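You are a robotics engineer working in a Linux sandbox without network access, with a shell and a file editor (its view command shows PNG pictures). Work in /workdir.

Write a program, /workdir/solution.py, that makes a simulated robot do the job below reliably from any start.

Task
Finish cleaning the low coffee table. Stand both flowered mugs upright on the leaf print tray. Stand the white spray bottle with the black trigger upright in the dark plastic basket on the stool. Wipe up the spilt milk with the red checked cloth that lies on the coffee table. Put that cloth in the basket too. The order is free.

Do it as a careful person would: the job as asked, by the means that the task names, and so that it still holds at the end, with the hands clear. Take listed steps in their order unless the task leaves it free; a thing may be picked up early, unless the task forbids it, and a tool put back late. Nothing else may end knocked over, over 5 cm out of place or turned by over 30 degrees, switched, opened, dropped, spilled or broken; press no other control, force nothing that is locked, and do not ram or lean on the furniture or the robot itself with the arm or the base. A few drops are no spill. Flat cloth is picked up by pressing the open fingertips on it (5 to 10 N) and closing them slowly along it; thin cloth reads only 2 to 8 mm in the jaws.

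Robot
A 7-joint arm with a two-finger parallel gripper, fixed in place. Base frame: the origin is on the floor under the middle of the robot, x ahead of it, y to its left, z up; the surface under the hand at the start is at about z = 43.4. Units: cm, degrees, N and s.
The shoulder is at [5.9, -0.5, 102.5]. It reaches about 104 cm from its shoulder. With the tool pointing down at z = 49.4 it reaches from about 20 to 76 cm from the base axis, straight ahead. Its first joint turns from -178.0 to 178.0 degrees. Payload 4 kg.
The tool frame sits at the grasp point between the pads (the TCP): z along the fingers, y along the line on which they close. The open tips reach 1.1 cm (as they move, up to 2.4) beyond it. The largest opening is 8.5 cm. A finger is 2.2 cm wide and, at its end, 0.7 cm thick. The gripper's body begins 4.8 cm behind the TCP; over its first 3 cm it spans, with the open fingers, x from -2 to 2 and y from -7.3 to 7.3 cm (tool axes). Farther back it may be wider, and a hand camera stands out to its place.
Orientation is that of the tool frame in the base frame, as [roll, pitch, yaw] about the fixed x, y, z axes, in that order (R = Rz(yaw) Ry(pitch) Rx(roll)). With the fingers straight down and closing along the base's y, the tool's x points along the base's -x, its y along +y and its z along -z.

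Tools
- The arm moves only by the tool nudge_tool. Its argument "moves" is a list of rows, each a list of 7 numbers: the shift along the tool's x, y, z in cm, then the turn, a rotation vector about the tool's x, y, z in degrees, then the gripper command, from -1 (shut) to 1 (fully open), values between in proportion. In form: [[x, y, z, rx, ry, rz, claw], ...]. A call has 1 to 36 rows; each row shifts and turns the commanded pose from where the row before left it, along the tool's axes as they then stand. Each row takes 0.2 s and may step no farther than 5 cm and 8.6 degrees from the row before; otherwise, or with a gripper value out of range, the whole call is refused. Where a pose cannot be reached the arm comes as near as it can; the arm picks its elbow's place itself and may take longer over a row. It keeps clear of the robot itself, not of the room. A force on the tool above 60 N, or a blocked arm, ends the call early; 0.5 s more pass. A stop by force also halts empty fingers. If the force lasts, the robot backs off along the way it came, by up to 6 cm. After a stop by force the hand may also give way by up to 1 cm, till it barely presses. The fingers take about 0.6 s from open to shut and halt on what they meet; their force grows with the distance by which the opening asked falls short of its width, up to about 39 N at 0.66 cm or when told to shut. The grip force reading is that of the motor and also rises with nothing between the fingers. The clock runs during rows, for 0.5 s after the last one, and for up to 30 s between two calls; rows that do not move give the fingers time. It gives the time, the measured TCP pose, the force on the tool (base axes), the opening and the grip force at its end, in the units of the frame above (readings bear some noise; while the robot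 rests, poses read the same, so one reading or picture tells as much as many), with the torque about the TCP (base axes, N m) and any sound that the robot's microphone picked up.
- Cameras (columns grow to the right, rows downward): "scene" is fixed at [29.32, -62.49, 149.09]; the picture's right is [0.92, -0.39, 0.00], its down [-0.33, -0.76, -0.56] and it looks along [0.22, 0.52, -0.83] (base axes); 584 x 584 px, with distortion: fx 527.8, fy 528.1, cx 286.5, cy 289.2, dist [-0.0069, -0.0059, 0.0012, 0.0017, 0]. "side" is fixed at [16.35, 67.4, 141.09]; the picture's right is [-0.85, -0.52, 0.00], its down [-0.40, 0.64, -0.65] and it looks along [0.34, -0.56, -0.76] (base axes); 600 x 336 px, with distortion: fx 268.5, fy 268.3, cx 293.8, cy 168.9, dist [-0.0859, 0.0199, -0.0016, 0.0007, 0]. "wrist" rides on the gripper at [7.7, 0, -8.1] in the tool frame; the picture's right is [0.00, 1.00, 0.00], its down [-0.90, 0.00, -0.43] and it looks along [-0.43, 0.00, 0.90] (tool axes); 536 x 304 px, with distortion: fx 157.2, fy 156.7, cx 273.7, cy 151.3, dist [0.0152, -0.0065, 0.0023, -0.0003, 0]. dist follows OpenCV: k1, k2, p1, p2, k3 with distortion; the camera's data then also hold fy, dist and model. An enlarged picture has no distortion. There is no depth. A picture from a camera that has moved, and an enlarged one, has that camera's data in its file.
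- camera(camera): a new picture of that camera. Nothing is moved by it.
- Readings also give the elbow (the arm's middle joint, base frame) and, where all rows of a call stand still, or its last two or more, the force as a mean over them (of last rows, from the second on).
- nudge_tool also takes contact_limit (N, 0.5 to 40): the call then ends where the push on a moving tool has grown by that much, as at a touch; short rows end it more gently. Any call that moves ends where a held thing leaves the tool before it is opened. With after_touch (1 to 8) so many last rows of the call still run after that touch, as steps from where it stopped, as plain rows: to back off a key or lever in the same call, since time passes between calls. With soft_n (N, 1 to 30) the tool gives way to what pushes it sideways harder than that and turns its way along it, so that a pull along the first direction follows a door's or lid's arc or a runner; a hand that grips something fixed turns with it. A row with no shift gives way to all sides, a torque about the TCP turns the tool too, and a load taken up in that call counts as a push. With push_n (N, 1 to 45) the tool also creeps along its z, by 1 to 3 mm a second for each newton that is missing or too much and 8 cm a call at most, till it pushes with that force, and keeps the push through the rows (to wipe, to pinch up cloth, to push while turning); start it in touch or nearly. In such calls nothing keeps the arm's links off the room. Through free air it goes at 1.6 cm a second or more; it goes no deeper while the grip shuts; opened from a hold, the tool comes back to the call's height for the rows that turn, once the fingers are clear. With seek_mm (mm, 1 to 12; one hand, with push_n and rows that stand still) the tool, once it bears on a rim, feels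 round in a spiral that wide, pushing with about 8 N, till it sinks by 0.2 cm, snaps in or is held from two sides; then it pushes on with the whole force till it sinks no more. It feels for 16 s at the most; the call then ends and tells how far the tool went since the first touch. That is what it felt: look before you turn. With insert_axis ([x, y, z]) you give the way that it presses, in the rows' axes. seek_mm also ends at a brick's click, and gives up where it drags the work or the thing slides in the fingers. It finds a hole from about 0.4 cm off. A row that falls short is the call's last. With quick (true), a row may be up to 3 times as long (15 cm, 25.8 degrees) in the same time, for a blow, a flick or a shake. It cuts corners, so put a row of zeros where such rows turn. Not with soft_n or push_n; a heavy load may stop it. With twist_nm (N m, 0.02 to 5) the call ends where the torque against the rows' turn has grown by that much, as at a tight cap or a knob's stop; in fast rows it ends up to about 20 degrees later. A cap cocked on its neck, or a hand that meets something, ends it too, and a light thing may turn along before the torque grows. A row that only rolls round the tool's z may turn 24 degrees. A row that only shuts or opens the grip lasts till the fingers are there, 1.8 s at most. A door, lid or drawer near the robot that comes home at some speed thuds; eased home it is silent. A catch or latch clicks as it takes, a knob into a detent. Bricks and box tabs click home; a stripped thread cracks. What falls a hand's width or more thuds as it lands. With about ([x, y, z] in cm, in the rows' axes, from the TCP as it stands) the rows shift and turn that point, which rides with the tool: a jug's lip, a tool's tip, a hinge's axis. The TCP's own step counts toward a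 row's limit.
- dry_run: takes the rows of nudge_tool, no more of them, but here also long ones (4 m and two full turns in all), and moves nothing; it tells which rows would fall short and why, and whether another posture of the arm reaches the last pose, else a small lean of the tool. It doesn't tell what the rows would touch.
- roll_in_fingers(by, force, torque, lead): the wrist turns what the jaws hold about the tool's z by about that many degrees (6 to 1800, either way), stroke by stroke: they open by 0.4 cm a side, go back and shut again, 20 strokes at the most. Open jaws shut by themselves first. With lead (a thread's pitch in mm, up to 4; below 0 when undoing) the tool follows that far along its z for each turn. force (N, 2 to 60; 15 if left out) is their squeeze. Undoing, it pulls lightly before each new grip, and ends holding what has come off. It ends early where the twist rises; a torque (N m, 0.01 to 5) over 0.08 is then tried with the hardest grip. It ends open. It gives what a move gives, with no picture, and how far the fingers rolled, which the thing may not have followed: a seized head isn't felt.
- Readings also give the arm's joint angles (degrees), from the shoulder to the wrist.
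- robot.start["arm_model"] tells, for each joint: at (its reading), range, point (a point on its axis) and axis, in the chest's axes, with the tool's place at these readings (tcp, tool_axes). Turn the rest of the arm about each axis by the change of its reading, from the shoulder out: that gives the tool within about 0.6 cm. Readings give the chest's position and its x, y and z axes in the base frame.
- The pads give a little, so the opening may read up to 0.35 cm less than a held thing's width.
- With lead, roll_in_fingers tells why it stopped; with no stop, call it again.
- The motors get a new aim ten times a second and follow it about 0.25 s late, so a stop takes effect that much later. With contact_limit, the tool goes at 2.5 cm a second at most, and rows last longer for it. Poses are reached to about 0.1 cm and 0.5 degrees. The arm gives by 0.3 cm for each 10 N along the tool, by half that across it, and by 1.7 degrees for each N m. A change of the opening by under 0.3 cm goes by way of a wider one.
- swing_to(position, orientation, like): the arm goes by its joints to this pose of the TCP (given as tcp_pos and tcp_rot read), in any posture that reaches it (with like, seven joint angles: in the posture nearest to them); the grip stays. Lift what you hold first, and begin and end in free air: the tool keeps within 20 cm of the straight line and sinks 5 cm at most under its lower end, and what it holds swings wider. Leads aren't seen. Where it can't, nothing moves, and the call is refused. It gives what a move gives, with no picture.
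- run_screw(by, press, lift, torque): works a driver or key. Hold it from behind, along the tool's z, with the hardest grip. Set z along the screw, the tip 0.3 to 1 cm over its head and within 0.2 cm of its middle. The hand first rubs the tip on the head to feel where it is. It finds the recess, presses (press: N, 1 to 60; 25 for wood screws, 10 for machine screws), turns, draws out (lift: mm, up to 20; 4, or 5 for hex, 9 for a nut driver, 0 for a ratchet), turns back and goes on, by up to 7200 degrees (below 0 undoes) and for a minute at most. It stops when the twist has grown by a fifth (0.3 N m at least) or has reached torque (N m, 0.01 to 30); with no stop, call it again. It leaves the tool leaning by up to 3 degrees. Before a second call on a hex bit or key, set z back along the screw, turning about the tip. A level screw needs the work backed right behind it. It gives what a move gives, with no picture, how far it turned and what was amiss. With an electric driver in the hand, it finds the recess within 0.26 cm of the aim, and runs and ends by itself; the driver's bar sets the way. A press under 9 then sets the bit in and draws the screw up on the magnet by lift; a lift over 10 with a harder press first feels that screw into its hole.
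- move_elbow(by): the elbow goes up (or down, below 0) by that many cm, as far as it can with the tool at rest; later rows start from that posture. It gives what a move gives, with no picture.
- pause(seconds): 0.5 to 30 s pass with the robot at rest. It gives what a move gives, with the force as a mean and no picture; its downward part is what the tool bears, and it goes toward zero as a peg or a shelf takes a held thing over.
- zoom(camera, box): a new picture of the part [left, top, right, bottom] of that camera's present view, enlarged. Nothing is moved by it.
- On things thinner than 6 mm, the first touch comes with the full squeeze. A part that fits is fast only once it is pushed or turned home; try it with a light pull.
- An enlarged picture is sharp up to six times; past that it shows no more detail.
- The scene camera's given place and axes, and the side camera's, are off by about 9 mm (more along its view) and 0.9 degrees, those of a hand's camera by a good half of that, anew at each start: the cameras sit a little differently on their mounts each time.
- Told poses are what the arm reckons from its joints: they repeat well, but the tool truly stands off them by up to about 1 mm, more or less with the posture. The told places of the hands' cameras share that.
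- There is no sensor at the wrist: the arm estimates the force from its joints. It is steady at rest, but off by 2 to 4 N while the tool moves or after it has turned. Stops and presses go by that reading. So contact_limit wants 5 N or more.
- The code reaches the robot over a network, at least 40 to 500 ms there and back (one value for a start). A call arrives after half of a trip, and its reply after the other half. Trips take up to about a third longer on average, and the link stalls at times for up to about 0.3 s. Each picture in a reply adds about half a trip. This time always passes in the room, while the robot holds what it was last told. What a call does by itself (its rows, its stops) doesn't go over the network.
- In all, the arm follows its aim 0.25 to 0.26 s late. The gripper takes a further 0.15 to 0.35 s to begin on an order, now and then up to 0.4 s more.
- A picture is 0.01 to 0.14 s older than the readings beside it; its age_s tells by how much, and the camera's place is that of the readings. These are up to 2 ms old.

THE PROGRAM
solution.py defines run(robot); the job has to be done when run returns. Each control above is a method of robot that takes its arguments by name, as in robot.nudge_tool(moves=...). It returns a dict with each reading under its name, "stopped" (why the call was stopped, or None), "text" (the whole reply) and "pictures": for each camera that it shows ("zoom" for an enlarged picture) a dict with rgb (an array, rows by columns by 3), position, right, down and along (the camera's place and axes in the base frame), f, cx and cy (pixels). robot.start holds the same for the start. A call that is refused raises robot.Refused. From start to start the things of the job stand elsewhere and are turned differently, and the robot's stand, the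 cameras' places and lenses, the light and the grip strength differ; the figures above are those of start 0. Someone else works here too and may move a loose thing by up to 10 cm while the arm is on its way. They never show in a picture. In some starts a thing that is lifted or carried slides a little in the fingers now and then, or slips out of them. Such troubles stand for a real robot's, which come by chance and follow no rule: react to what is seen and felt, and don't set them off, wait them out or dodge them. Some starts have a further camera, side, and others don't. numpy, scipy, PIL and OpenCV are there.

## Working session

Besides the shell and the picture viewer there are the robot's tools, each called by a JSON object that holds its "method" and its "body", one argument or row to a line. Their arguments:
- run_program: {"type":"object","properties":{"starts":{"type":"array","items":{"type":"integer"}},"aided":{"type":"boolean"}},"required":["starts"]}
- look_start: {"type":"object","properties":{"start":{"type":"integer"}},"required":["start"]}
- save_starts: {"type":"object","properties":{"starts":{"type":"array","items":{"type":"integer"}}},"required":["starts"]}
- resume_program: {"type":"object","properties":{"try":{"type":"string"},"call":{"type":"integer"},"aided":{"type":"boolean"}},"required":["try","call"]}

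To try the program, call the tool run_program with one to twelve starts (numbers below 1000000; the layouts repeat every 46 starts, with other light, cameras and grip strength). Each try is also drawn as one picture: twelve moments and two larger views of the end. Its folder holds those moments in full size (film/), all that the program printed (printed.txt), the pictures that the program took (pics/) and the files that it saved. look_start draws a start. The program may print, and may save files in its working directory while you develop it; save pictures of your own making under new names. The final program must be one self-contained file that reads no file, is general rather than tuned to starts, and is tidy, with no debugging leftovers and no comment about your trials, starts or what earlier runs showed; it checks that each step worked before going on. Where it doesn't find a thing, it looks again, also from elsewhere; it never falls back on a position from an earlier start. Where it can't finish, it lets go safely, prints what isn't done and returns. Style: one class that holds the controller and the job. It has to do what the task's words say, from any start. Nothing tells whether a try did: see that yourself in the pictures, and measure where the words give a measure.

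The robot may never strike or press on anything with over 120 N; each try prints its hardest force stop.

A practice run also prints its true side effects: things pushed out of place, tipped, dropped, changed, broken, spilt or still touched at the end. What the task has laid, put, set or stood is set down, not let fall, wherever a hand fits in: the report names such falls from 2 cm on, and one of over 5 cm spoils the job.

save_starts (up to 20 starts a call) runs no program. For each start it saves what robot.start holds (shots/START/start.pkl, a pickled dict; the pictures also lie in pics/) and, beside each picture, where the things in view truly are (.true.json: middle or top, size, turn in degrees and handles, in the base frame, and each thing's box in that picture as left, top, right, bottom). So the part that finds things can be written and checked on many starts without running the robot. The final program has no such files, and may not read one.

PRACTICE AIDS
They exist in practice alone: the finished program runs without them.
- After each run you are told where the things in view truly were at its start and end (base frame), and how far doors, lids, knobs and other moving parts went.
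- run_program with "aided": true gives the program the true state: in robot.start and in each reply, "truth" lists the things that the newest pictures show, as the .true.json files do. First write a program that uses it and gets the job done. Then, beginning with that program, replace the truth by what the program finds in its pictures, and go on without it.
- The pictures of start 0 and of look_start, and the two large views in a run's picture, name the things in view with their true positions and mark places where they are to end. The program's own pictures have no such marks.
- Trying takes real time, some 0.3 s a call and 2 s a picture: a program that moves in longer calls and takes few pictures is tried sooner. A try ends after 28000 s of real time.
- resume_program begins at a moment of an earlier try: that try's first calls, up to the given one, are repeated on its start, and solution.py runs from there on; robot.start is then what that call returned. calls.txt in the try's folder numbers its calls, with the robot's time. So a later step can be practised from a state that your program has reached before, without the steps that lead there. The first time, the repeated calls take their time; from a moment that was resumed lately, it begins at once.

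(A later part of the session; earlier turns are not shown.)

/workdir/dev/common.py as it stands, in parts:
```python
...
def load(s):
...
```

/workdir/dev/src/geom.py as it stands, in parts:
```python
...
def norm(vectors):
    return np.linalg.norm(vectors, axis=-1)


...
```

{"method": "run_program", "body": {
  "starts": [96,97,98,99,100,101,102,103,104,105,106,107]
}}

```text
start 96: the program ran to its end; ended at 341 s after 191 calls; force stops 0; side effects: none; picture: runs/041_start96/film.png
truly, at the start (base frame, cm): flowered mug middle [74.1, 18.8, 47.7], turned -126.0 degrees; leaf print tray top [58.9, -9.1, 43.7], turned 130.0 degrees; flowered mug middle [61.1, 37.8, 47.7], turned -78.0 degrees; spray bottle middle [20.4, 26.2, 52.0], turned 135.0 degrees; plastic basket top [0.1, 72.5, 45.3], turned 48.0 degrees; checked cloth middle [26.7, 48.1, 43.5], its own corners [[45.8, 47.9, 43.5], [27.6, 66.5, 43.5], [8.5, 48.5, 43.5], [26.7, 29.8, 43.5]], 100% lying open; plastic basket middle [0.1, 72.5, 50.7], turned 48.0 degrees; black spray nozzle middle [24.6, 22.0, 64.0], turned to 90.0 degrees (shut 0.0, open 90.0); black spray trigger middle [23.8, 22.8, 60.6], turned to -0.0 degrees (shut 0.0, open 22.0); spray head middle [21.0, 25.7, 54.6], turned 135.0 degrees
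truly, at the end (base frame, cm): flowered mug middle [61.7, -15.3, 48.0], turned -133.0 degrees; leaf print tray top [58.9, -9.1, 43.7], turned 130.0 degrees; flowered mug middle [53.2, -4.5, 48.0], turned -171.0 degrees; spray bottle middle [3.6, 69.2, 53.9], turned 92.0 degrees; plastic basket top [0.1, 72.5, 45.3], turned 48.0 degrees; checked cloth middle [-2.2, 77.3, 47.8], its own corners [[-4.8, 80.3, 46.3], [0.3, 80.7, 45.4], [-4.1, 72.2, 45.4], [-5.2, 72.6, 45.4]], 18% lying open; plastic basket middle [0.1, 72.5, 50.7], turned 48.0 degrees; leaf print tray middle [58.9, -9.1, 44.2], turned 130.0 degrees
truly, parts that move: black spray nozzle turns from 0 (shut) to 90 (open) degrees: 90 at the start, 90 to 90 on the way, 90 at the end; black spray trigger turns from 0 (shut) to 22 (open) degrees: -0 at the start, -0 to -0 on the way, -0 at the end

start 97: the program ran to its end; ended at 400 s after 228 calls; force stops 0; side effects: none; picture: runs/041_start97/film.png
truly, at the start (base frame, cm): flowered mug middle [79.4, 24.6, 47.7], turned -53.0 degrees; leaf print tray top [51.1, -1.6, 43.7], turned -122.0 degrees; flowered mug middle [48.7, 31.8, 47.7], turned 114.0 degrees; spray bottle middle [18.6, 32.7, 52.0], turned 135.0 degrees; plastic basket top [5.3, 65.0, 45.3], turned -39.0 degrees; checked cloth middle [33.4, 41.0, 43.6], its own corners [[52.4, 41.2, 43.5], [34.0, 59.4, 43.5], [15.5, 40.9, 43.6], [33.6, 22.9, 43.5]], 100% lying open; plastic basket middle [5.3, 65.0, 50.7], turned -39.0 degrees; black spray nozzle middle [22.8, 28.5, 64.0], turned to 90.0 degrees (shut 0.0, open 90.0); black spray trigger middle [22.0, 29.4, 60.6], turned to -0.0 degrees (shut 0.0, open 22.0); spray head middle [19.1, 32.2, 54.6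], turned 135.0 degrees; leaf print tray middle [51.1, -1.6, 44.2], turned -122.0 degrees
truly, at the end (base frame, cm): flowered mug middle [56.1, 2.7, 48.0], turned -25.0 degrees; leaf print tray top [51.1, -1.6, 43.7], turned -122.0 degrees; flowered mug middle [45.8, -6.4, 48.0], turned 155.0 degrees; spray bottle middle [2.3, 60.6, 54.0], turned -146.0 degrees; plastic basket top [5.3, 65.0, 45.3], turned -39.0 degrees; checked cloth middle [3.5, 69.0, 47.1], its own corners [[4.1, 67.8, 45.4], [2.6, 64.2, 45.3], [-2.3, 65.3, 45.4], [8.6, 64.4, 46.0]], 17% lying open; plastic basket middle [5.3, 65.0, 50.7], turned -39.0 degrees; spray head middle [2.9, 60.9, 56.6], turned -146.0 degrees; black spray nozzle middle [7.2, 63.4, 66.2], turned to 90.0 degrees (shut 0.0, open 90.0); black spray trigger middle [6.3, 62.9, 62.8], turned to -0.0 degrees (shut 0.0, open 22.0)
truly, parts that move: black spray nozzle turns from 0 (shut) to 90 (open) degrees: 90 at the start, 90 to 90 on the way, 90 at the end; black spray trigger turns from 0 (shut) to 22 (open) degrees: -0 at the start, -0 to -0 on the way, -0 at the end

start 98: the program ran to its end; ended at 367 s after 210 calls; force stops 0; side effects: none; picture: runs/041_start98/film.png
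truly, at the start (base frame, cm): flowered mug middle [48.4, 61.3, 47.7], turned 67.0 degrees; leaf print tray top [65.0, 41.5, 43.7], turned 175.0 degrees; flowered mug middle [36.6, 46.9, 47.7], turned 157.0 degrees; spray bottle middle [72.0, -0.5, 52.0], turned -90.0 degrees; plastic basket top [59.2, -36.2, 45.3], turned 8.0 degrees; checked cloth middle [52.1, -0.2, 43.5], its own corners [[38.8, 13.5, 43.5], [38.4, -12.5, 43.5], [64.7, -13.3, 43.5], [65.1, 12.8, 43.5]], 100% lying open; plastic basket middle [59.2, -36.2, 50.7], turned 8.0 degrees; black spray nozzle middle [72.0, 5.4, 64.0], turned to 90.0 degrees (shut 0.0, open 90.0); black spray trigger middle [72.0, 4.3, 60.6], turned to -0.0 degrees (shut 0.0, open 22.0); spray head middle [72.0, 0.3, 54.6], turned -90.0 degrees
truly, at the end (base frame, cm): flowered mug middle [73.0, 41.8, 48.0], turned 32.0 degrees; leaf print tray top [65.0, 41.5, 43.7], turned 175.0 degrees; flowered mug middle [57.3, 41.5, 48.0], turned -166.0 degrees; spray bottle middle [58.6, -31.5, 53.9], turned -31.0 degrees; plastic basket top [59.2, -36.2, 45.3], turned 8.0 degrees; checked cloth middle [59.3, -40.8, 47.7], its own corners [[59.8, -38.8, 45.4], [53.7, -39.6, 45.4], [60.9, -43.1, 45.4], [63.1, -46.0, 45.5]], 17% lying open; plastic basket middle [59.2, -36.2, 50.7], turned 8.0 degrees; leaf print tray middle [65.0, 41.5, 44.2], turned 175.0 degrees
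truly, parts that move: black spray nozzle turns from 0 (shut) to 90 (open) degrees: 90 at the start, 90 to 90 on the way, 90 at the end; black spray trigger turns from 0 (shut) to 22 (open) degrees: -0 at the start, -0 to -0 on the way, -0 at the end
bottle into the basket: the bottle slipped out of the fingers

start 99: the program ran to its end; ended at 405 s after 216 calls; force stops 0; side effects: none; picture: runs/041_start99/film.png
truly, at the start (base frame, cm): flowered mug middle [68.3, 13.5, 47.7], turned 166.0 degrees; leaf print tray top [78.8, -22.3, 43.7], turned 16.0 degrees; flowered mug middle [52.5, 1.4, 47.7], turned -110.0 degrees; spray bottle middle [52.2, -49.6, 52.0], turned -135.0 degrees; plastic basket top [7.7, -70.1, 45.3], turned -135.0 degrees; checked cloth middle [29.7, -44.0, 43.5], its own corners [[29.9, -24.9, 43.5], [11.2, -43.1, 43.5], [29.3, -62.2, 43.5], [48.0, -44.0, 43.5]], 100% lying open; plastic basket middle [7.7, -70.1, 50.7], turned -135.0 degrees; spray head middle [52.7, -49.1, 54.6], turned -135.0 degrees; black spray nozzle middle [56.4, -45.4, 64.0], turned to 90.0 degrees (shut 0.0, open 90.0); black spray trigger middle [55.6, -46.2, 60.6], turned to -0.0 degrees (shut 0.0, open 22.0)
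truly, at the end (base frame, cm): flowered mug middle [71.2, -23.4, 48.0], turned 161.0 degrees; leaf print tray top [78.8, -22.3, 43.7], turned 16.0 degrees; flowered mug middle [86.6, -21.9, 48.0], turned -34.0 degrees; spray bottle middle [4.2, -66.4, 53.9], turned -92.0 degrees; plastic basket top [7.7, -70.1, 45.3], turned -135.0 degrees; checked cloth middle [10.0, -74.9, 47.7], its own corners [[12.0, -70.4, 45.4], [9.6, -70.5, 45.4], [6.9, -74.1, 46.9], [15.7, -74.4, 45.4]], 18% lying open; plastic basket middle [7.7, -70.1, 50.7], turned -135.0 degrees; leaf print tray middle [78.8, -22.3, 44.2], turned 16.0 degrees
truly, parts that move: black spray nozzle turns from 0 (shut) to 90 (open) degrees: 90 at the start, 90 to 90 on the way, 90 at the end; black spray trigger turns from 0 (shut) to 22 (open) degrees: -0 at the start, -0 to -0 on the way, -0 at the end

start 100: the program ran to its end; ended at 355 s after 224 calls; force stops 0; side effects: none; picture: runs/041_start100/film.png
truly, at the start (base frame, cm): flowered mug middle [48.6, 44.4, 47.7], turned 153.0 degrees; leaf print tray top [71.5, 45.3, 43.7], turned 86.0 degrees; flowered mug middle [49.1, 32.2, 47.7], turned 16.0 degrees; spray bottle middle [82.0, 17.9, 52.0], turned -90.0 degrees; plastic basket top [67.8, -34.4, 45.3], turned 79.0 degrees; checked cloth middle [62.2, 4.8, 43.5], its own corners [[48.8, 18.5, 43.5], [48.4, -7.5, 43.5], [74.7, -8.3, 43.5], [75.1, 17.8, 43.5]], 100% lying open; plastic basket middle [67.8, -34.4, 50.7], turned 79.0 degrees
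truly, at the end (base frame, cm): flowered mug middle [69.2, 38.8, 48.0], turned -165.0 degrees; leaf print tray top [71.5, 45.3, 43.7], turned 86.0 degrees; flowered mug middle [73.3, 53.2, 48.0], turned 47.0 degrees; spray bottle middle [72.6, -35.3, 53.9], turned 152.0 degrees; plastic basket top [67.8, -34.4, 45.3], turned 79.0 degrees; checked cloth middle [63.1, -34.2, 47.6], its own corners [[61.8, -28.4, 45.7], [61.2, -33.6, 45.8], [58.1, -37.8, 45.6], [61.5, -36.6, 45.4]], 19% lying open; plastic basket middle [67.8, -34.4, 50.7], turned 79.0 degrees; leaf print tray middle [71.5, 45.3, 44.2], turned 86.0 degrees
truly, parts that move: black spray nozzle turns from 0 (shut) to 90 (open) degrees: 90 at the start, 90 to 90 on the way, 90 at the end; black spray trigger turns from 0 (shut) to 22 (open) degrees: -0 at the start, -0 to -0 on the way, -0 at the end

start 101: the program ran to its end; ended at 318 s after 204 calls; force stops 0; side effects: none; picture: runs/041_start101/film.png
truly, at the start (base frame, cm): flowered mug middle [54.7, 38.3, 47.7], turned 98.0 degrees; leaf print tray top [76.2, 23.2, 43.7], turned 95.0 degrees; flowered mug middle [49.3, 13.9, 47.7], turned 7.0 degrees; spray bottle middle [81.3, -10.0, 52.0], turned -90.0 degrees; plastic basket top [62.2, -40.1, 45.3], turned -89.0 degrees; checked cloth middle [57.2, -5.1, 43.5], its own corners [[43.7, 8.5, 43.5], [43.4, -17.5, 43.5], [69.7, -18.2, 43.5], [69.7, 7.5, 44.9]], 100% lying open; plastic basket middle [62.2, -40.1, 50.7], turned -89.0 degrees; black spray nozzle middle [81.3, -4.1, 64.0], turned to 90.0 degrees (shut 0.0, open 90.0); black spray trigger middle [81.3, -5.2, 60.6], turned to -0.0 degrees (shut 0.0, open 22.0); spray head middle [81.3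, -9.2, 54.6], turned -90.0 degrees
truly, at the end (base frame, cm): flowered mug middle [76.9, 30.8, 48.0], turned 47.0 degrees; leaf print tray top [76.2, 23.2, 43.7], turned 95.0 degrees; flowered mug middle [78.4, 17.0, 48.0], turned 3.0 degrees; spray bottle middle [57.4, -40.4, 53.9], turned -38.0 degrees; plastic basket top [62.2, -40.1, 45.3], turned -89.0 degrees; checked cloth middle [67.2, -39.6, 48.2], its own corners [[63.2, -35.8, 45.7], [64.2, -37.0, 45.5], [68.9, -39.3, 45.4], [68.8, -36.4, 45.4]], 13% lying open; plastic basket middle [62.2, -40.1, 50.7], turned -89.0 degrees; leaf print tray middle [76.2, 23.2, 44.2], turned 95.0 degrees
truly, parts that move: black spray nozzle turns from 0 (shut) to 90 (open) degrees: 90 at the start, 90 to 90 on the way, 90 at the end; black spray trigger turns from 0 (shut) to 22 (open) degrees: -0 at the start, -0 to -0 on the way, -0 at the end

start 102: the program ran to its end; ended at 377 s after 219 calls; force stops 0; side effects: none; picture: runs/041_start102/film.png
truly, at the start (base frame, cm): flowered mug middle [37.2, 56.3, 47.7], turned -126.0 degrees; leaf print tray top [70.1, 48.6, 43.7], turned 151.0 degrees; flowered mug middle [50.3, 12.5, 47.7], turned -84.0 degrees; spray bottle middle [77.0, 2.9, 52.0], turned -90.0 degrees; plastic basket top [59.2, -39.4, 45.3], turned 178.0 degrees; checked cloth middle [56.8, -5.0, 43.5], its own corners [[43.2, 8.2, 43.5], [43.6, -17.7, 43.5], [69.8, -17.5, 43.5], [68.9, 8.3, 43.5]], 100% lying open; plastic basket middle [59.2, -39.4, 50.7], turned 178.0 degrees; spray head middle [77.0, 3.7, 54.6], turned -90.0 degrees; black spray nozzle middle [77.0, 8.8, 64.0], turned to 90.0 degrees (shut 0.0, open 90.0); black spray trigger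 middle [77.0, 7.7, 60.6], turned to -0.0 degrees (shut 0.0, open 22.0)
truly, at the end (base frame, cm): flowered mug middle [62.9, 50.6, 48.0], turned -139.0 degrees; leaf print tray top [70.1, 48.6, 43.7], turned 151.0 degrees; flowered mug middle [74.8, 44.0, 48.0], turned -111.0 degrees; spray bottle middle [58.9, -44.3, 53.9], turned 140.0 degrees; plastic basket top [59.2, -39.4, 45.3], turned 178.0 degrees; checked cloth middle [59.3, -35.0, 47.5], its own corners [[55.3, -33.6, 45.4], [57.3, -37.5, 45.6], [64.7, -39.8, 45.6], [62.3, -38.0, 45.4]], 17% lying open; plastic basket middle [59.2, -39.4, 50.7], turned 178.0 degrees; leaf print tray middle [70.1, 48.6, 44.2], turned 151.0 degrees
truly, parts that move: black spray nozzle turns from 0 (shut) to 90 (open) degrees: 90 at the start, 90 to 90 on the way, 90 at the end; black spray trigger turns from 0 (shut) to 22 (open) degrees: -0 at the start, -0 to -0 on the way, -0 at the end

start 103: the program ran to its end; ended at 314 s after 201 calls; force stops 0; side effects: none; picture: runs/041_start103/film.png
truly, at the start (base frame, cm): flowered mug middle [85.1, 3.0, 47.7], turned -130.0 degrees; leaf print tray top [50.8, 11.2, 43.7], turned -5.0 degrees; flowered mug middle [66.4, 41.9, 47.7], turned -157.0 degrees; spray bottle middle [26.3, 27.4, 52.0], turned 135.0 degrees; plastic basket top [10.3, 62.7, 45.3], turned -138.0 degrees; checked cloth middle [40.8, 41.0, 43.5], its own corners [[59.9, 40.8, 43.5], [41.8, 59.5, 43.5], [22.7, 41.4, 43.5], [40.8, 22.7, 43.5]], 100% lying open; plastic basket middle [10.3, 62.7, 50.7], turned -138.0 degrees; black spray nozzle middle [30.5, 23.2, 64.0], turned to 90.0 degrees (shut 0.0, open 90.0); black spray trigger middle [29.7, 24.0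, 60.6], turned to -0.0 degrees (shut 0.0, open 22.0); spray head middle [26.8, 26.9, 54.6], turned 135.0 degrees; leaf print tray middle [50.8, 11.2, 44.2], turned -5.0 degrees
truly, at the end (base frame, cm): flowered mug middle [56.8, 8.9, 48.0], turned -99.0 degrees; leaf print tray top [50.8, 11.2, 43.7], turned -5.0 degrees; flowered mug middle [42.8, 11.3, 48.0], turned -164.0 degrees; spray bottle middle [13.5, 59.1, 53.9], turned 83.0 degrees; plastic basket top [10.3, 62.7, 45.3], turned -138.0 degrees; checked cloth middle [5.7, 66.3, 47.5], its own corners [[4.5, 68.8, 46.2], [2.3, 68.8, 45.4], [8.2, 61.7, 45.8], [8.2, 62.2, 45.6]], 17% lying open; plastic basket middle [10.3, 62.7, 50.7], turned -138.0 degrees; leaf print tray middle [50.8, 11.2, 44.2], turned -5.0 degrees
truly, parts that move: black spray nozzle turns from 0 (shut) to 90 (open) degrees: 90 at the start, 90 to 90 on the way, 90 at the end; black spray trigger turns from 0 (shut) to 22 (open) degrees: -0 at the start, -0 to -0 on the way, -0 at the end

start 104: the program ran to its end; ended at 346 s after 197 calls; force stops 0; side effects: none; picture: runs/041_start104/film.png
truly, at the start (base frame, cm): flowered mug middle [52.7, 66.4, 47.7], turned 113.0 degrees; leaf print tray top [75.6, 41.7, 43.7], turned 100.0 degrees; flowered mug middle [43.0, 32.4, 47.7], turned 23.0 degrees; spray bottle middle [85.8, 5.0, 52.0], turned -90.0 degrees; plastic basket top [68.5, -28.5, 45.3], turned 9.0 degrees; checked cloth middle [62.1, 9.8, 43.5], its own corners [[48.8, 23.5, 43.5], [48.4, -2.5, 43.5], [74.7, -3.2, 43.5], [75.1, 22.8, 43.5]], 100% lying open; plastic basket middle [68.5, -28.5, 50.7], turned 9.0 degrees
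truly, at the end (base frame, cm): flowered mug middle [75.9, 49.0, 48.0], turned 43.0 degrees; leaf print tray top [75.6, 41.7, 43.7], turned 100.0 degrees; flowered mug middle [78.6, 35.5, 48.0], turned 1.0 degrees; spray bottle middle [70.2, -33.9, 53.9], turned 152.0 degrees; plastic basket top [68.5, -28.5, 45.3], turned 9.0 degrees; checked cloth middle [68.9, -22.1, 47.7], its own corners [[64.6, -20.2, 45.4], [62.2, -21.5, 45.5], [73.1, -23.2, 45.5], [73.7, -22.6, 45.5]], 16% lying open; plastic basket middle [68.5, -28.5, 50.7], turned 9.0 degrees; leaf print tray middle [75.6, 41.7, 44.2], turned 100.0 degrees
truly, parts that move: black spray nozzle turns from 0 (shut) to 90 (open) degrees: 90 at the start, 90 to 90 on the way, 90 at the end; black spray trigger turns from 0 (shut) to 22 (open) degrees: -0 at the start, -0 to -0 on the way, -0 at the end

start 105: the program ran to its end; ended at 357 s after 217 calls; force stops 0; side effects: none; picture: runs/041_start105/film.png
truly, at the start (base frame, cm): flowered mug middle [54.1, 52.0, 47.7], turned -47.0 degrees; leaf print tray top [76.8, 21.7, 43.7], turned -5.0 degrees; flowered mug middle [47.0, 26.3, 47.7], turned -29.0 degrees; spray bottle middle [75.7, 0.0, 52.0], turned -90.0 degrees; plastic basket top [65.1, -32.2, 45.3], turned 79.0 degrees; checked cloth middle [62.4, 4.8, 43.8], its own corners [[49.2, 18.4, 43.5], [48.7, -7.6, 43.5], [74.8, -7.9, 43.5], [75.0, 17.3, 43.8]], 100% lying open; plastic basket middle [65.1, -32.2, 50.7], turned 79.0 degrees; black spray nozzle middle [75.7, 5.9, 64.0], turned to 90.0 degrees (shut 0.0, open 90.0); black spray trigger middle [75.7, 4.8, 60.6], turned to -0.0 degrees (shut 0.0, open 22.0); spray head middle [75.7, 0.8,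 54.6], turned -90.0 degrees
truly, at the end (base frame, cm): flowered mug middle [84.6, 20.6, 48.0], turned -13.0 degrees; leaf print tray top [76.8, 21.7, 43.7], turned -5.0 degrees; flowered mug middle [68.7, 21.1, 48.0], turned -145.0 degrees; spray bottle middle [60.3, -31.6, 53.9], turned 120.0 degrees; plastic basket top [65.1, -32.2, 45.3], turned 79.0 degrees; checked cloth middle [69.2, -32.0, 46.7], its own corners [[68.4, -34.1, 45.4], [65.2, -31.0, 46.4], [57.9, -27.0, 45.4], [69.4, -37.4, 45.4]], 25% lying open; plastic basket middle [65.1, -32.2, 50.7], turned 79.0 degrees; spray head middle [60.6, -32.3, 56.5], turned 120.0 degrees; black spray nozzle middle [63.1, -36.9, 65.9], turned to 90.0 degrees (shut 0.0, open 90.0); black spray trigger middle [62.6, -35.8, 62.5], turned to -0.0 degrees (shut 0.0, open 22.0)
truly, parts that move: black spray nozzle turns from 0 (shut) to 90 (open) degrees: 90 at the start, 90 to 90 on the way, 90 at the end; black spray trigger turns from 0 (shut) to 22 (open) degrees: -0 at the start, -0 to -0 on the way, -0 at the end

start 106: the program ran to its end; ended at 359 s after 201 calls; force stops 0; side effects: none; picture: runs/041_start106/film.png
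truly, at the start (base frame, cm): flowered mug middle [46.7, 59.7, 47.7], turned 107.0 degrees; leaf print tray top [63.3, 19.8, 43.7], turned 85.0 degrees; flowered mug middle [44.2, 35.3, 47.7], turned 165.0 degrees; spray bottle middle [76.3, -5.0, 52.0], turned -90.0 degrees; plastic basket top [58.1, -32.8, 45.3], turned -97.0 degrees; checked cloth middle [52.2, -0.1, 43.7], its own corners [[39.2, 13.5, 43.5], [38.5, -12.4, 43.5], [64.8, -13.0, 43.5], [64.8, 12.5, 43.8]], 100% lying open; plastic basket middle [58.1, -32.8, 50.7], turned -97.0 degrees; black spray nozzle middle [76.3, 0.9, 64.0], turned to 90.0 degrees (shut 0.0, open 90.0); spray head middle [76.3, -4.2, 54.6], turned -90.0 degrees; black spray trigger middle [76.3, -0.2, 60.6], turned to -0.0 degrees (shut 0.0, open 22.0)
truly, at the end (base frame, cm): flowered mug middle [65.5, 27.5, 48.0], turned 38.0 degrees; leaf print tray top [63.3, 19.8, 43.7], turned 85.0 degrees; flowered mug middle [60.9, 13.7, 48.0], turned 174.0 degrees; spray bottle middle [53.4, -32.4, 53.9], turned -35.0 degrees; plastic basket top [58.1, -32.8, 45.3], turned -97.0 degrees; checked cloth middle [62.3, -32.6, 47.5], its own corners [[58.8, -28.3, 45.6], [59.4, -28.5, 45.4], [63.9, -37.4, 45.4], [63.4, -37.9, 46.2]], 19% lying open; plastic basket middle [58.1, -32.8, 50.7], turned -97.0 degrees; leaf print tray middle [63.3, 19.8, 44.2], turned 85.0 degrees; black spray nozzle middle [48.6, -29.0, 65.9], turned to 90.0 degrees (shut 0.0, open 90.0); black spray trigger middle [49.5, -29.7, 62.5], turned to -0.0 degrees (shut 0.0, open 22.0)
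truly, parts that move: black spray nozzle turns from 0 (shut) to 90 (open) degrees: 90 at the start, 90 to 90 on the way, 90 at the end; black spray trigger turns from 0 (shut) to 22 (open) degrees: -0 at the start, -0 to -0 on the way, -0 at the end

start 107: the program ran to its end; ended at 357 s after 189 calls; force stops 0; side effects: none; picture: runs/041_start107/film.png
truly, at the start (base frame, cm): flowered mug middle [1.2, -77.1, 47.7], turned -101.0 degrees; leaf print tray top [19.2, -51.3, 43.7], turned -139.0 degrees; flowered mug middle [50.0, -64.0, 47.7], turned -149.0 degrees; spray bottle middle [31.3, -22.5, 52.0], turned 45.0 degrees; plastic basket top [76.6, 3.2, 45.3], turned 25.0 degrees; checked cloth middle [55.2, -26.7, 43.5], its own corners [[55.0, -45.8, 43.5], [73.6, -27.6, 43.5], [55.6, -8.5, 43.5], [36.9, -26.7, 43.5]], 100% lying open; plastic basket middle [76.6, 3.2, 50.7], turned 25.0 degrees; black spray nozzle middle [27.1, -26.7, 64.0], turned to 90.0 degrees (shut 0.0, open 90.0); black spray trigger middle [27.9, -25.9, 60.6], turned to -0.0 degrees (shut 0.0, open 22.0); leaf print tray middle [19.2, -51.3, 44.2], turned -139.0 degrees; spray head middle [30.7, -23.0, 54.6], turned 45.0 degrees
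truly, at the end (base frame, cm): flowered mug middle [14.9, -57.2, 48.0], turned -82.0 degrees; leaf print tray top [19.2, -51.3, 43.7], turned -139.0 degrees; flowered mug middle [22.9, -45.7, 48.0], turned 130.0 degrees; spray bottle middle [74.6, 7.6, 53.9], turned 7.0 degrees; plastic basket top [76.6, 3.2, 45.3], turned 25.0 degrees; checked cloth middle [79.3, -1.0, 47.4], its own corners [[80.1, 3.8, 45.4], [83.0, 2.0, 45.4], [78.8, -4.0, 45.4], [79.3, -7.2, 45.4]], 17% lying open; plastic basket middle [76.6, 3.2, 50.7], turned 25.0 degrees; leaf print tray middle [19.2, -51.3, 44.2], turned -139.0 degrees
truly, parts that move: black spray nozzle turns from 0 (shut) to 90 (open) degrees: 90 at the start, 90 to 90 on the way, 90 at the end; black spray trigger turns from 0 (shut) to 22 (open) degrees: -0 at the start, -0 to -0 on the way, -0 at the end
```

```bash
cd /workdir; ls runs/041_start96 runs/041_start96/film; ls runs/041_start96/pics | tail -30; tail -60 runs/041_start96/calls.txt | cut -c1-150
```

```text
runs/041_start96:
calls.txt
film
film.png
pics
printed.txt
solution.py

runs/041_start96/film:
00_0s.png
01_20s.png
02_51s.png
03_68s.png
04_88s.png
05_107s.png
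06_137s.png
07_167s.png
08_198s.png
09_238s.png
10_304s.png
11_341s.png
164_zoom.json
164_zoom.png
167_wrist.json
167_wrist.png
184_zoom.json
184_zoom.png
187_zoom.json
187_zoom.png
191_zoom.json
191_zoom.png
199_zoom.json
199_zoom.png
200_zoom.json
200_zoom.png
203_zoom.json
203_zoom.png
207_zoom.json
207_zoom.png
210_zoom.json
210_zoom.png
213_zoom.json
213_zoom.png
216_zoom.json
216_zoom.png
219_zoom.json
219_zoom.png
222_zoom.json
222_zoom.png
226_zoom.json
226_zoom.png
132 235.0 s zoom
133 235.4 s dry_run
134 237.9 s nudge_tool
135 238.1 s zoom
136 238.5 s dry_run
137 240.8 s nudge_tool
138 241.0 s camera
139 243.2 s nudge_tool
140 247.1 s nudge_tool
141 251.6 s nudge_tool
142 252.3 s dry_run
143 256.2 s nudge_tool
144 257.7 s nudge_tool
145 260.4 s nudge_tool
146 263.8 s nudge_tool
147 271.7 s nudge_tool
148 279.6 s nudge_tool
149 281.5 s nudge_tool
150 281.7 s dry_run
151 286.6 s nudge_tool
152 287.0 s zoom
153 287.3 s dry_run
154 290.9 s nudge_tool
155 291.1 s zoom
156 291.5 s dry_run
157 297.6 s nudge_tool
158 299.6 s nudge_tool
159 299.9 s zoom
160 304.1 s nudge_tool
161 306.9 s nudge_tool
162 310.6 s nudge_tool
163 312.9 s nudge_tool
164 313.2 s dry_run
165 316.6 s nudge_tool
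166 316.8 s zoom
167 317.3 s zoom
168 317.7 s dry_run
169 319.0 s nudge_tool
170 319.2 s zoom
171 319.8 s dry_run
172 321.5 s nudge_tool
173 321.7 s zoom
174 322.3 s dry_run
175 327.9 s nudge_tool
176 328.1 s zoom
177 328.7 s dry_run
178 330.4 s nudge_tool
179 330.6 s zoom
180 331.2 s dry_run
181 332.9 s nudge_tool
182 333.1 s zoom
183 333.6 s dry_run
184 335.3 s nudge_tool
185 335.5 s zoom
186 336.0 s dry_run
187 337.7 s nudge_tool
188 338.1 s zoom
189 338.6 s dry_run
190 340.4 s nudge_tool
191 340.6 s zoom
```

View /workdir/runs/041_start98/film.png

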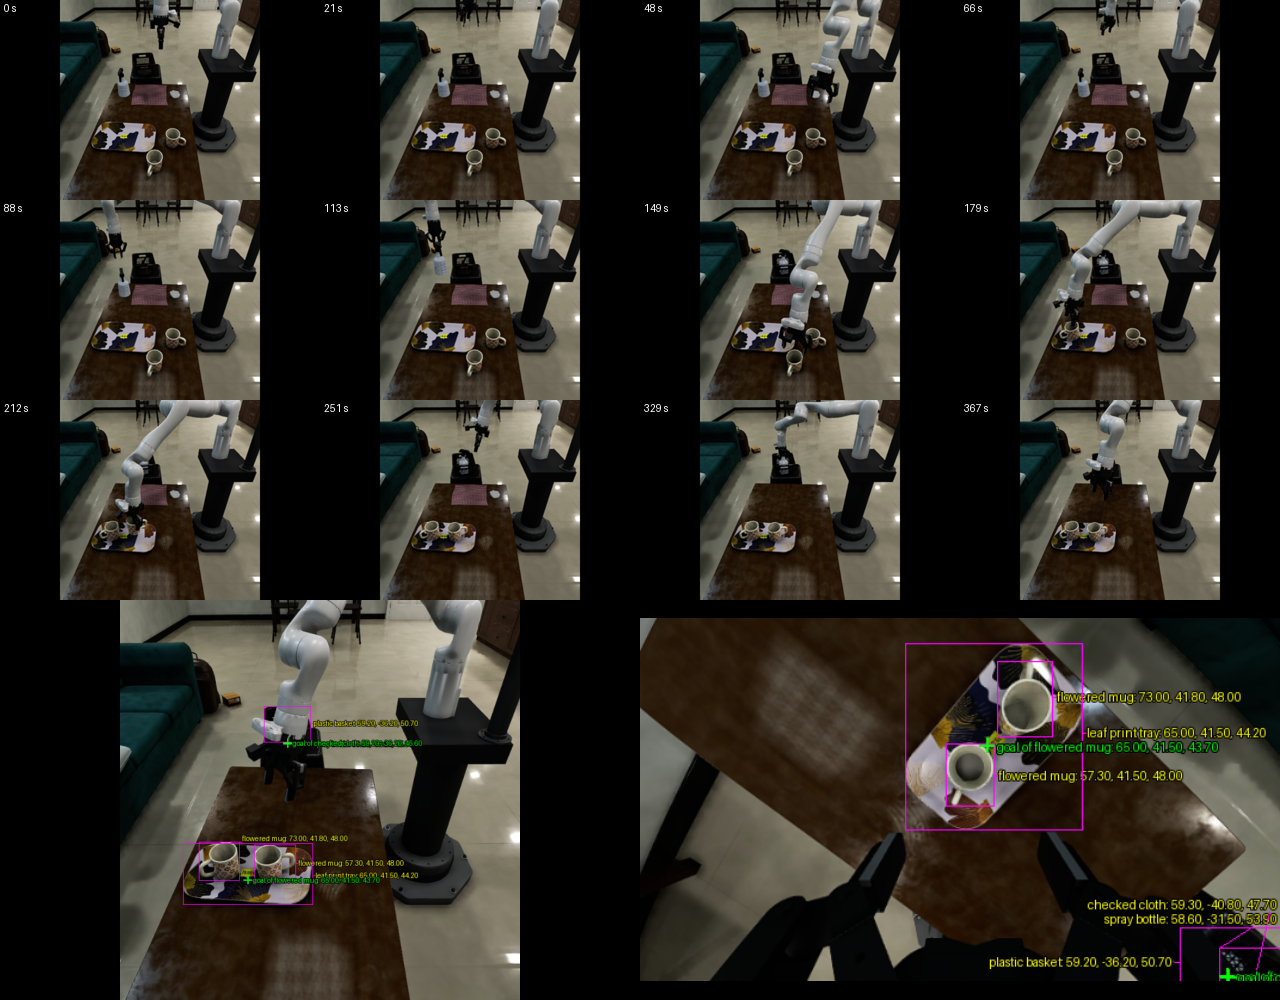

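```bash
cd /workdir/dev; cat ../runs/041_start96/pics/184_zoom.json; cat > mk.py <<'E'
import sys,glob,json,numpy as np,cv2
run=sys.argv[1];tiles=[]
for d in sorted(glob.glob(f'../runs/{run}_start*'),key=lambda d:int(d.split('start')[1])):
    P=[]
    for j in sorted(glob.glob(d+'/pics/*.json')):
        c=json.load(open(j))
        if 'scene' in j or 'side' in j or 'true' in j: continue
        im=cv2.imread(j[:-4]+'png');H,W=im.shape[:2]
        a,dn,r,e=(np.array(c[k]) for k in('along','down','right','position'))
        ray=a+r*(W/2-c['cx'])/c['f']+dn*(H/2-c['cy'])/c['f'];hit=e+ray*(45.4-e[2])/ray[2]
        x=-.43*a-.9*dn;z=.9*a-.43*dn;t=e-7.7*x+8.1*z
        hd=np.array([r[1],-r[0]]);hd/=np.linalg.norm(hd);hd*=np.sign(hd@x[:2])
        P.append((j,im,hit,t,np.degrees(np.arccos(-z[2]/np.linalg.norm(z))),t[:2]+20*hd))
    pairs=[(p,q) for p,q in zip(P,P[1:]) if p[4]>17 and q[4]>17 and np.linalg.norm(p[5]-q[5])<2.5 and np.linalg.norm(p[3]-q[3])>6 and p[3][2]>74]
    if not pairs: print(d,'none');continue
    row=[cv2.resize(p[1],(200,160)) for p in (pairs[0][0],*pairs[-1])]
    row=np.hstack(row);cv2.putText(row,d.split('start')[1]+' n%d'%len(pairs),(3,14),0,.5,(0,255,0),1);tiles.append(row)
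if len(tiles)%2: tiles.append(tiles[0]*0)
cv2.imwrite('a.png',np.vstack([np.hstack(tiles[i:i+2]) for i in range(0,len(tiles),2)]))
E
python3 mk.py 041
```

```text
{"position": [23.9, 55.04, 90.88], "right": [0.3612, -0.9325, 0.0053], "down": [-0.9315, -0.3611, -0.045], "along": [0.0438, 0.0113, -0.999], "f": 484.9, "cx": 277.7, "cy": 307.0, "age_s": 0.023}
```

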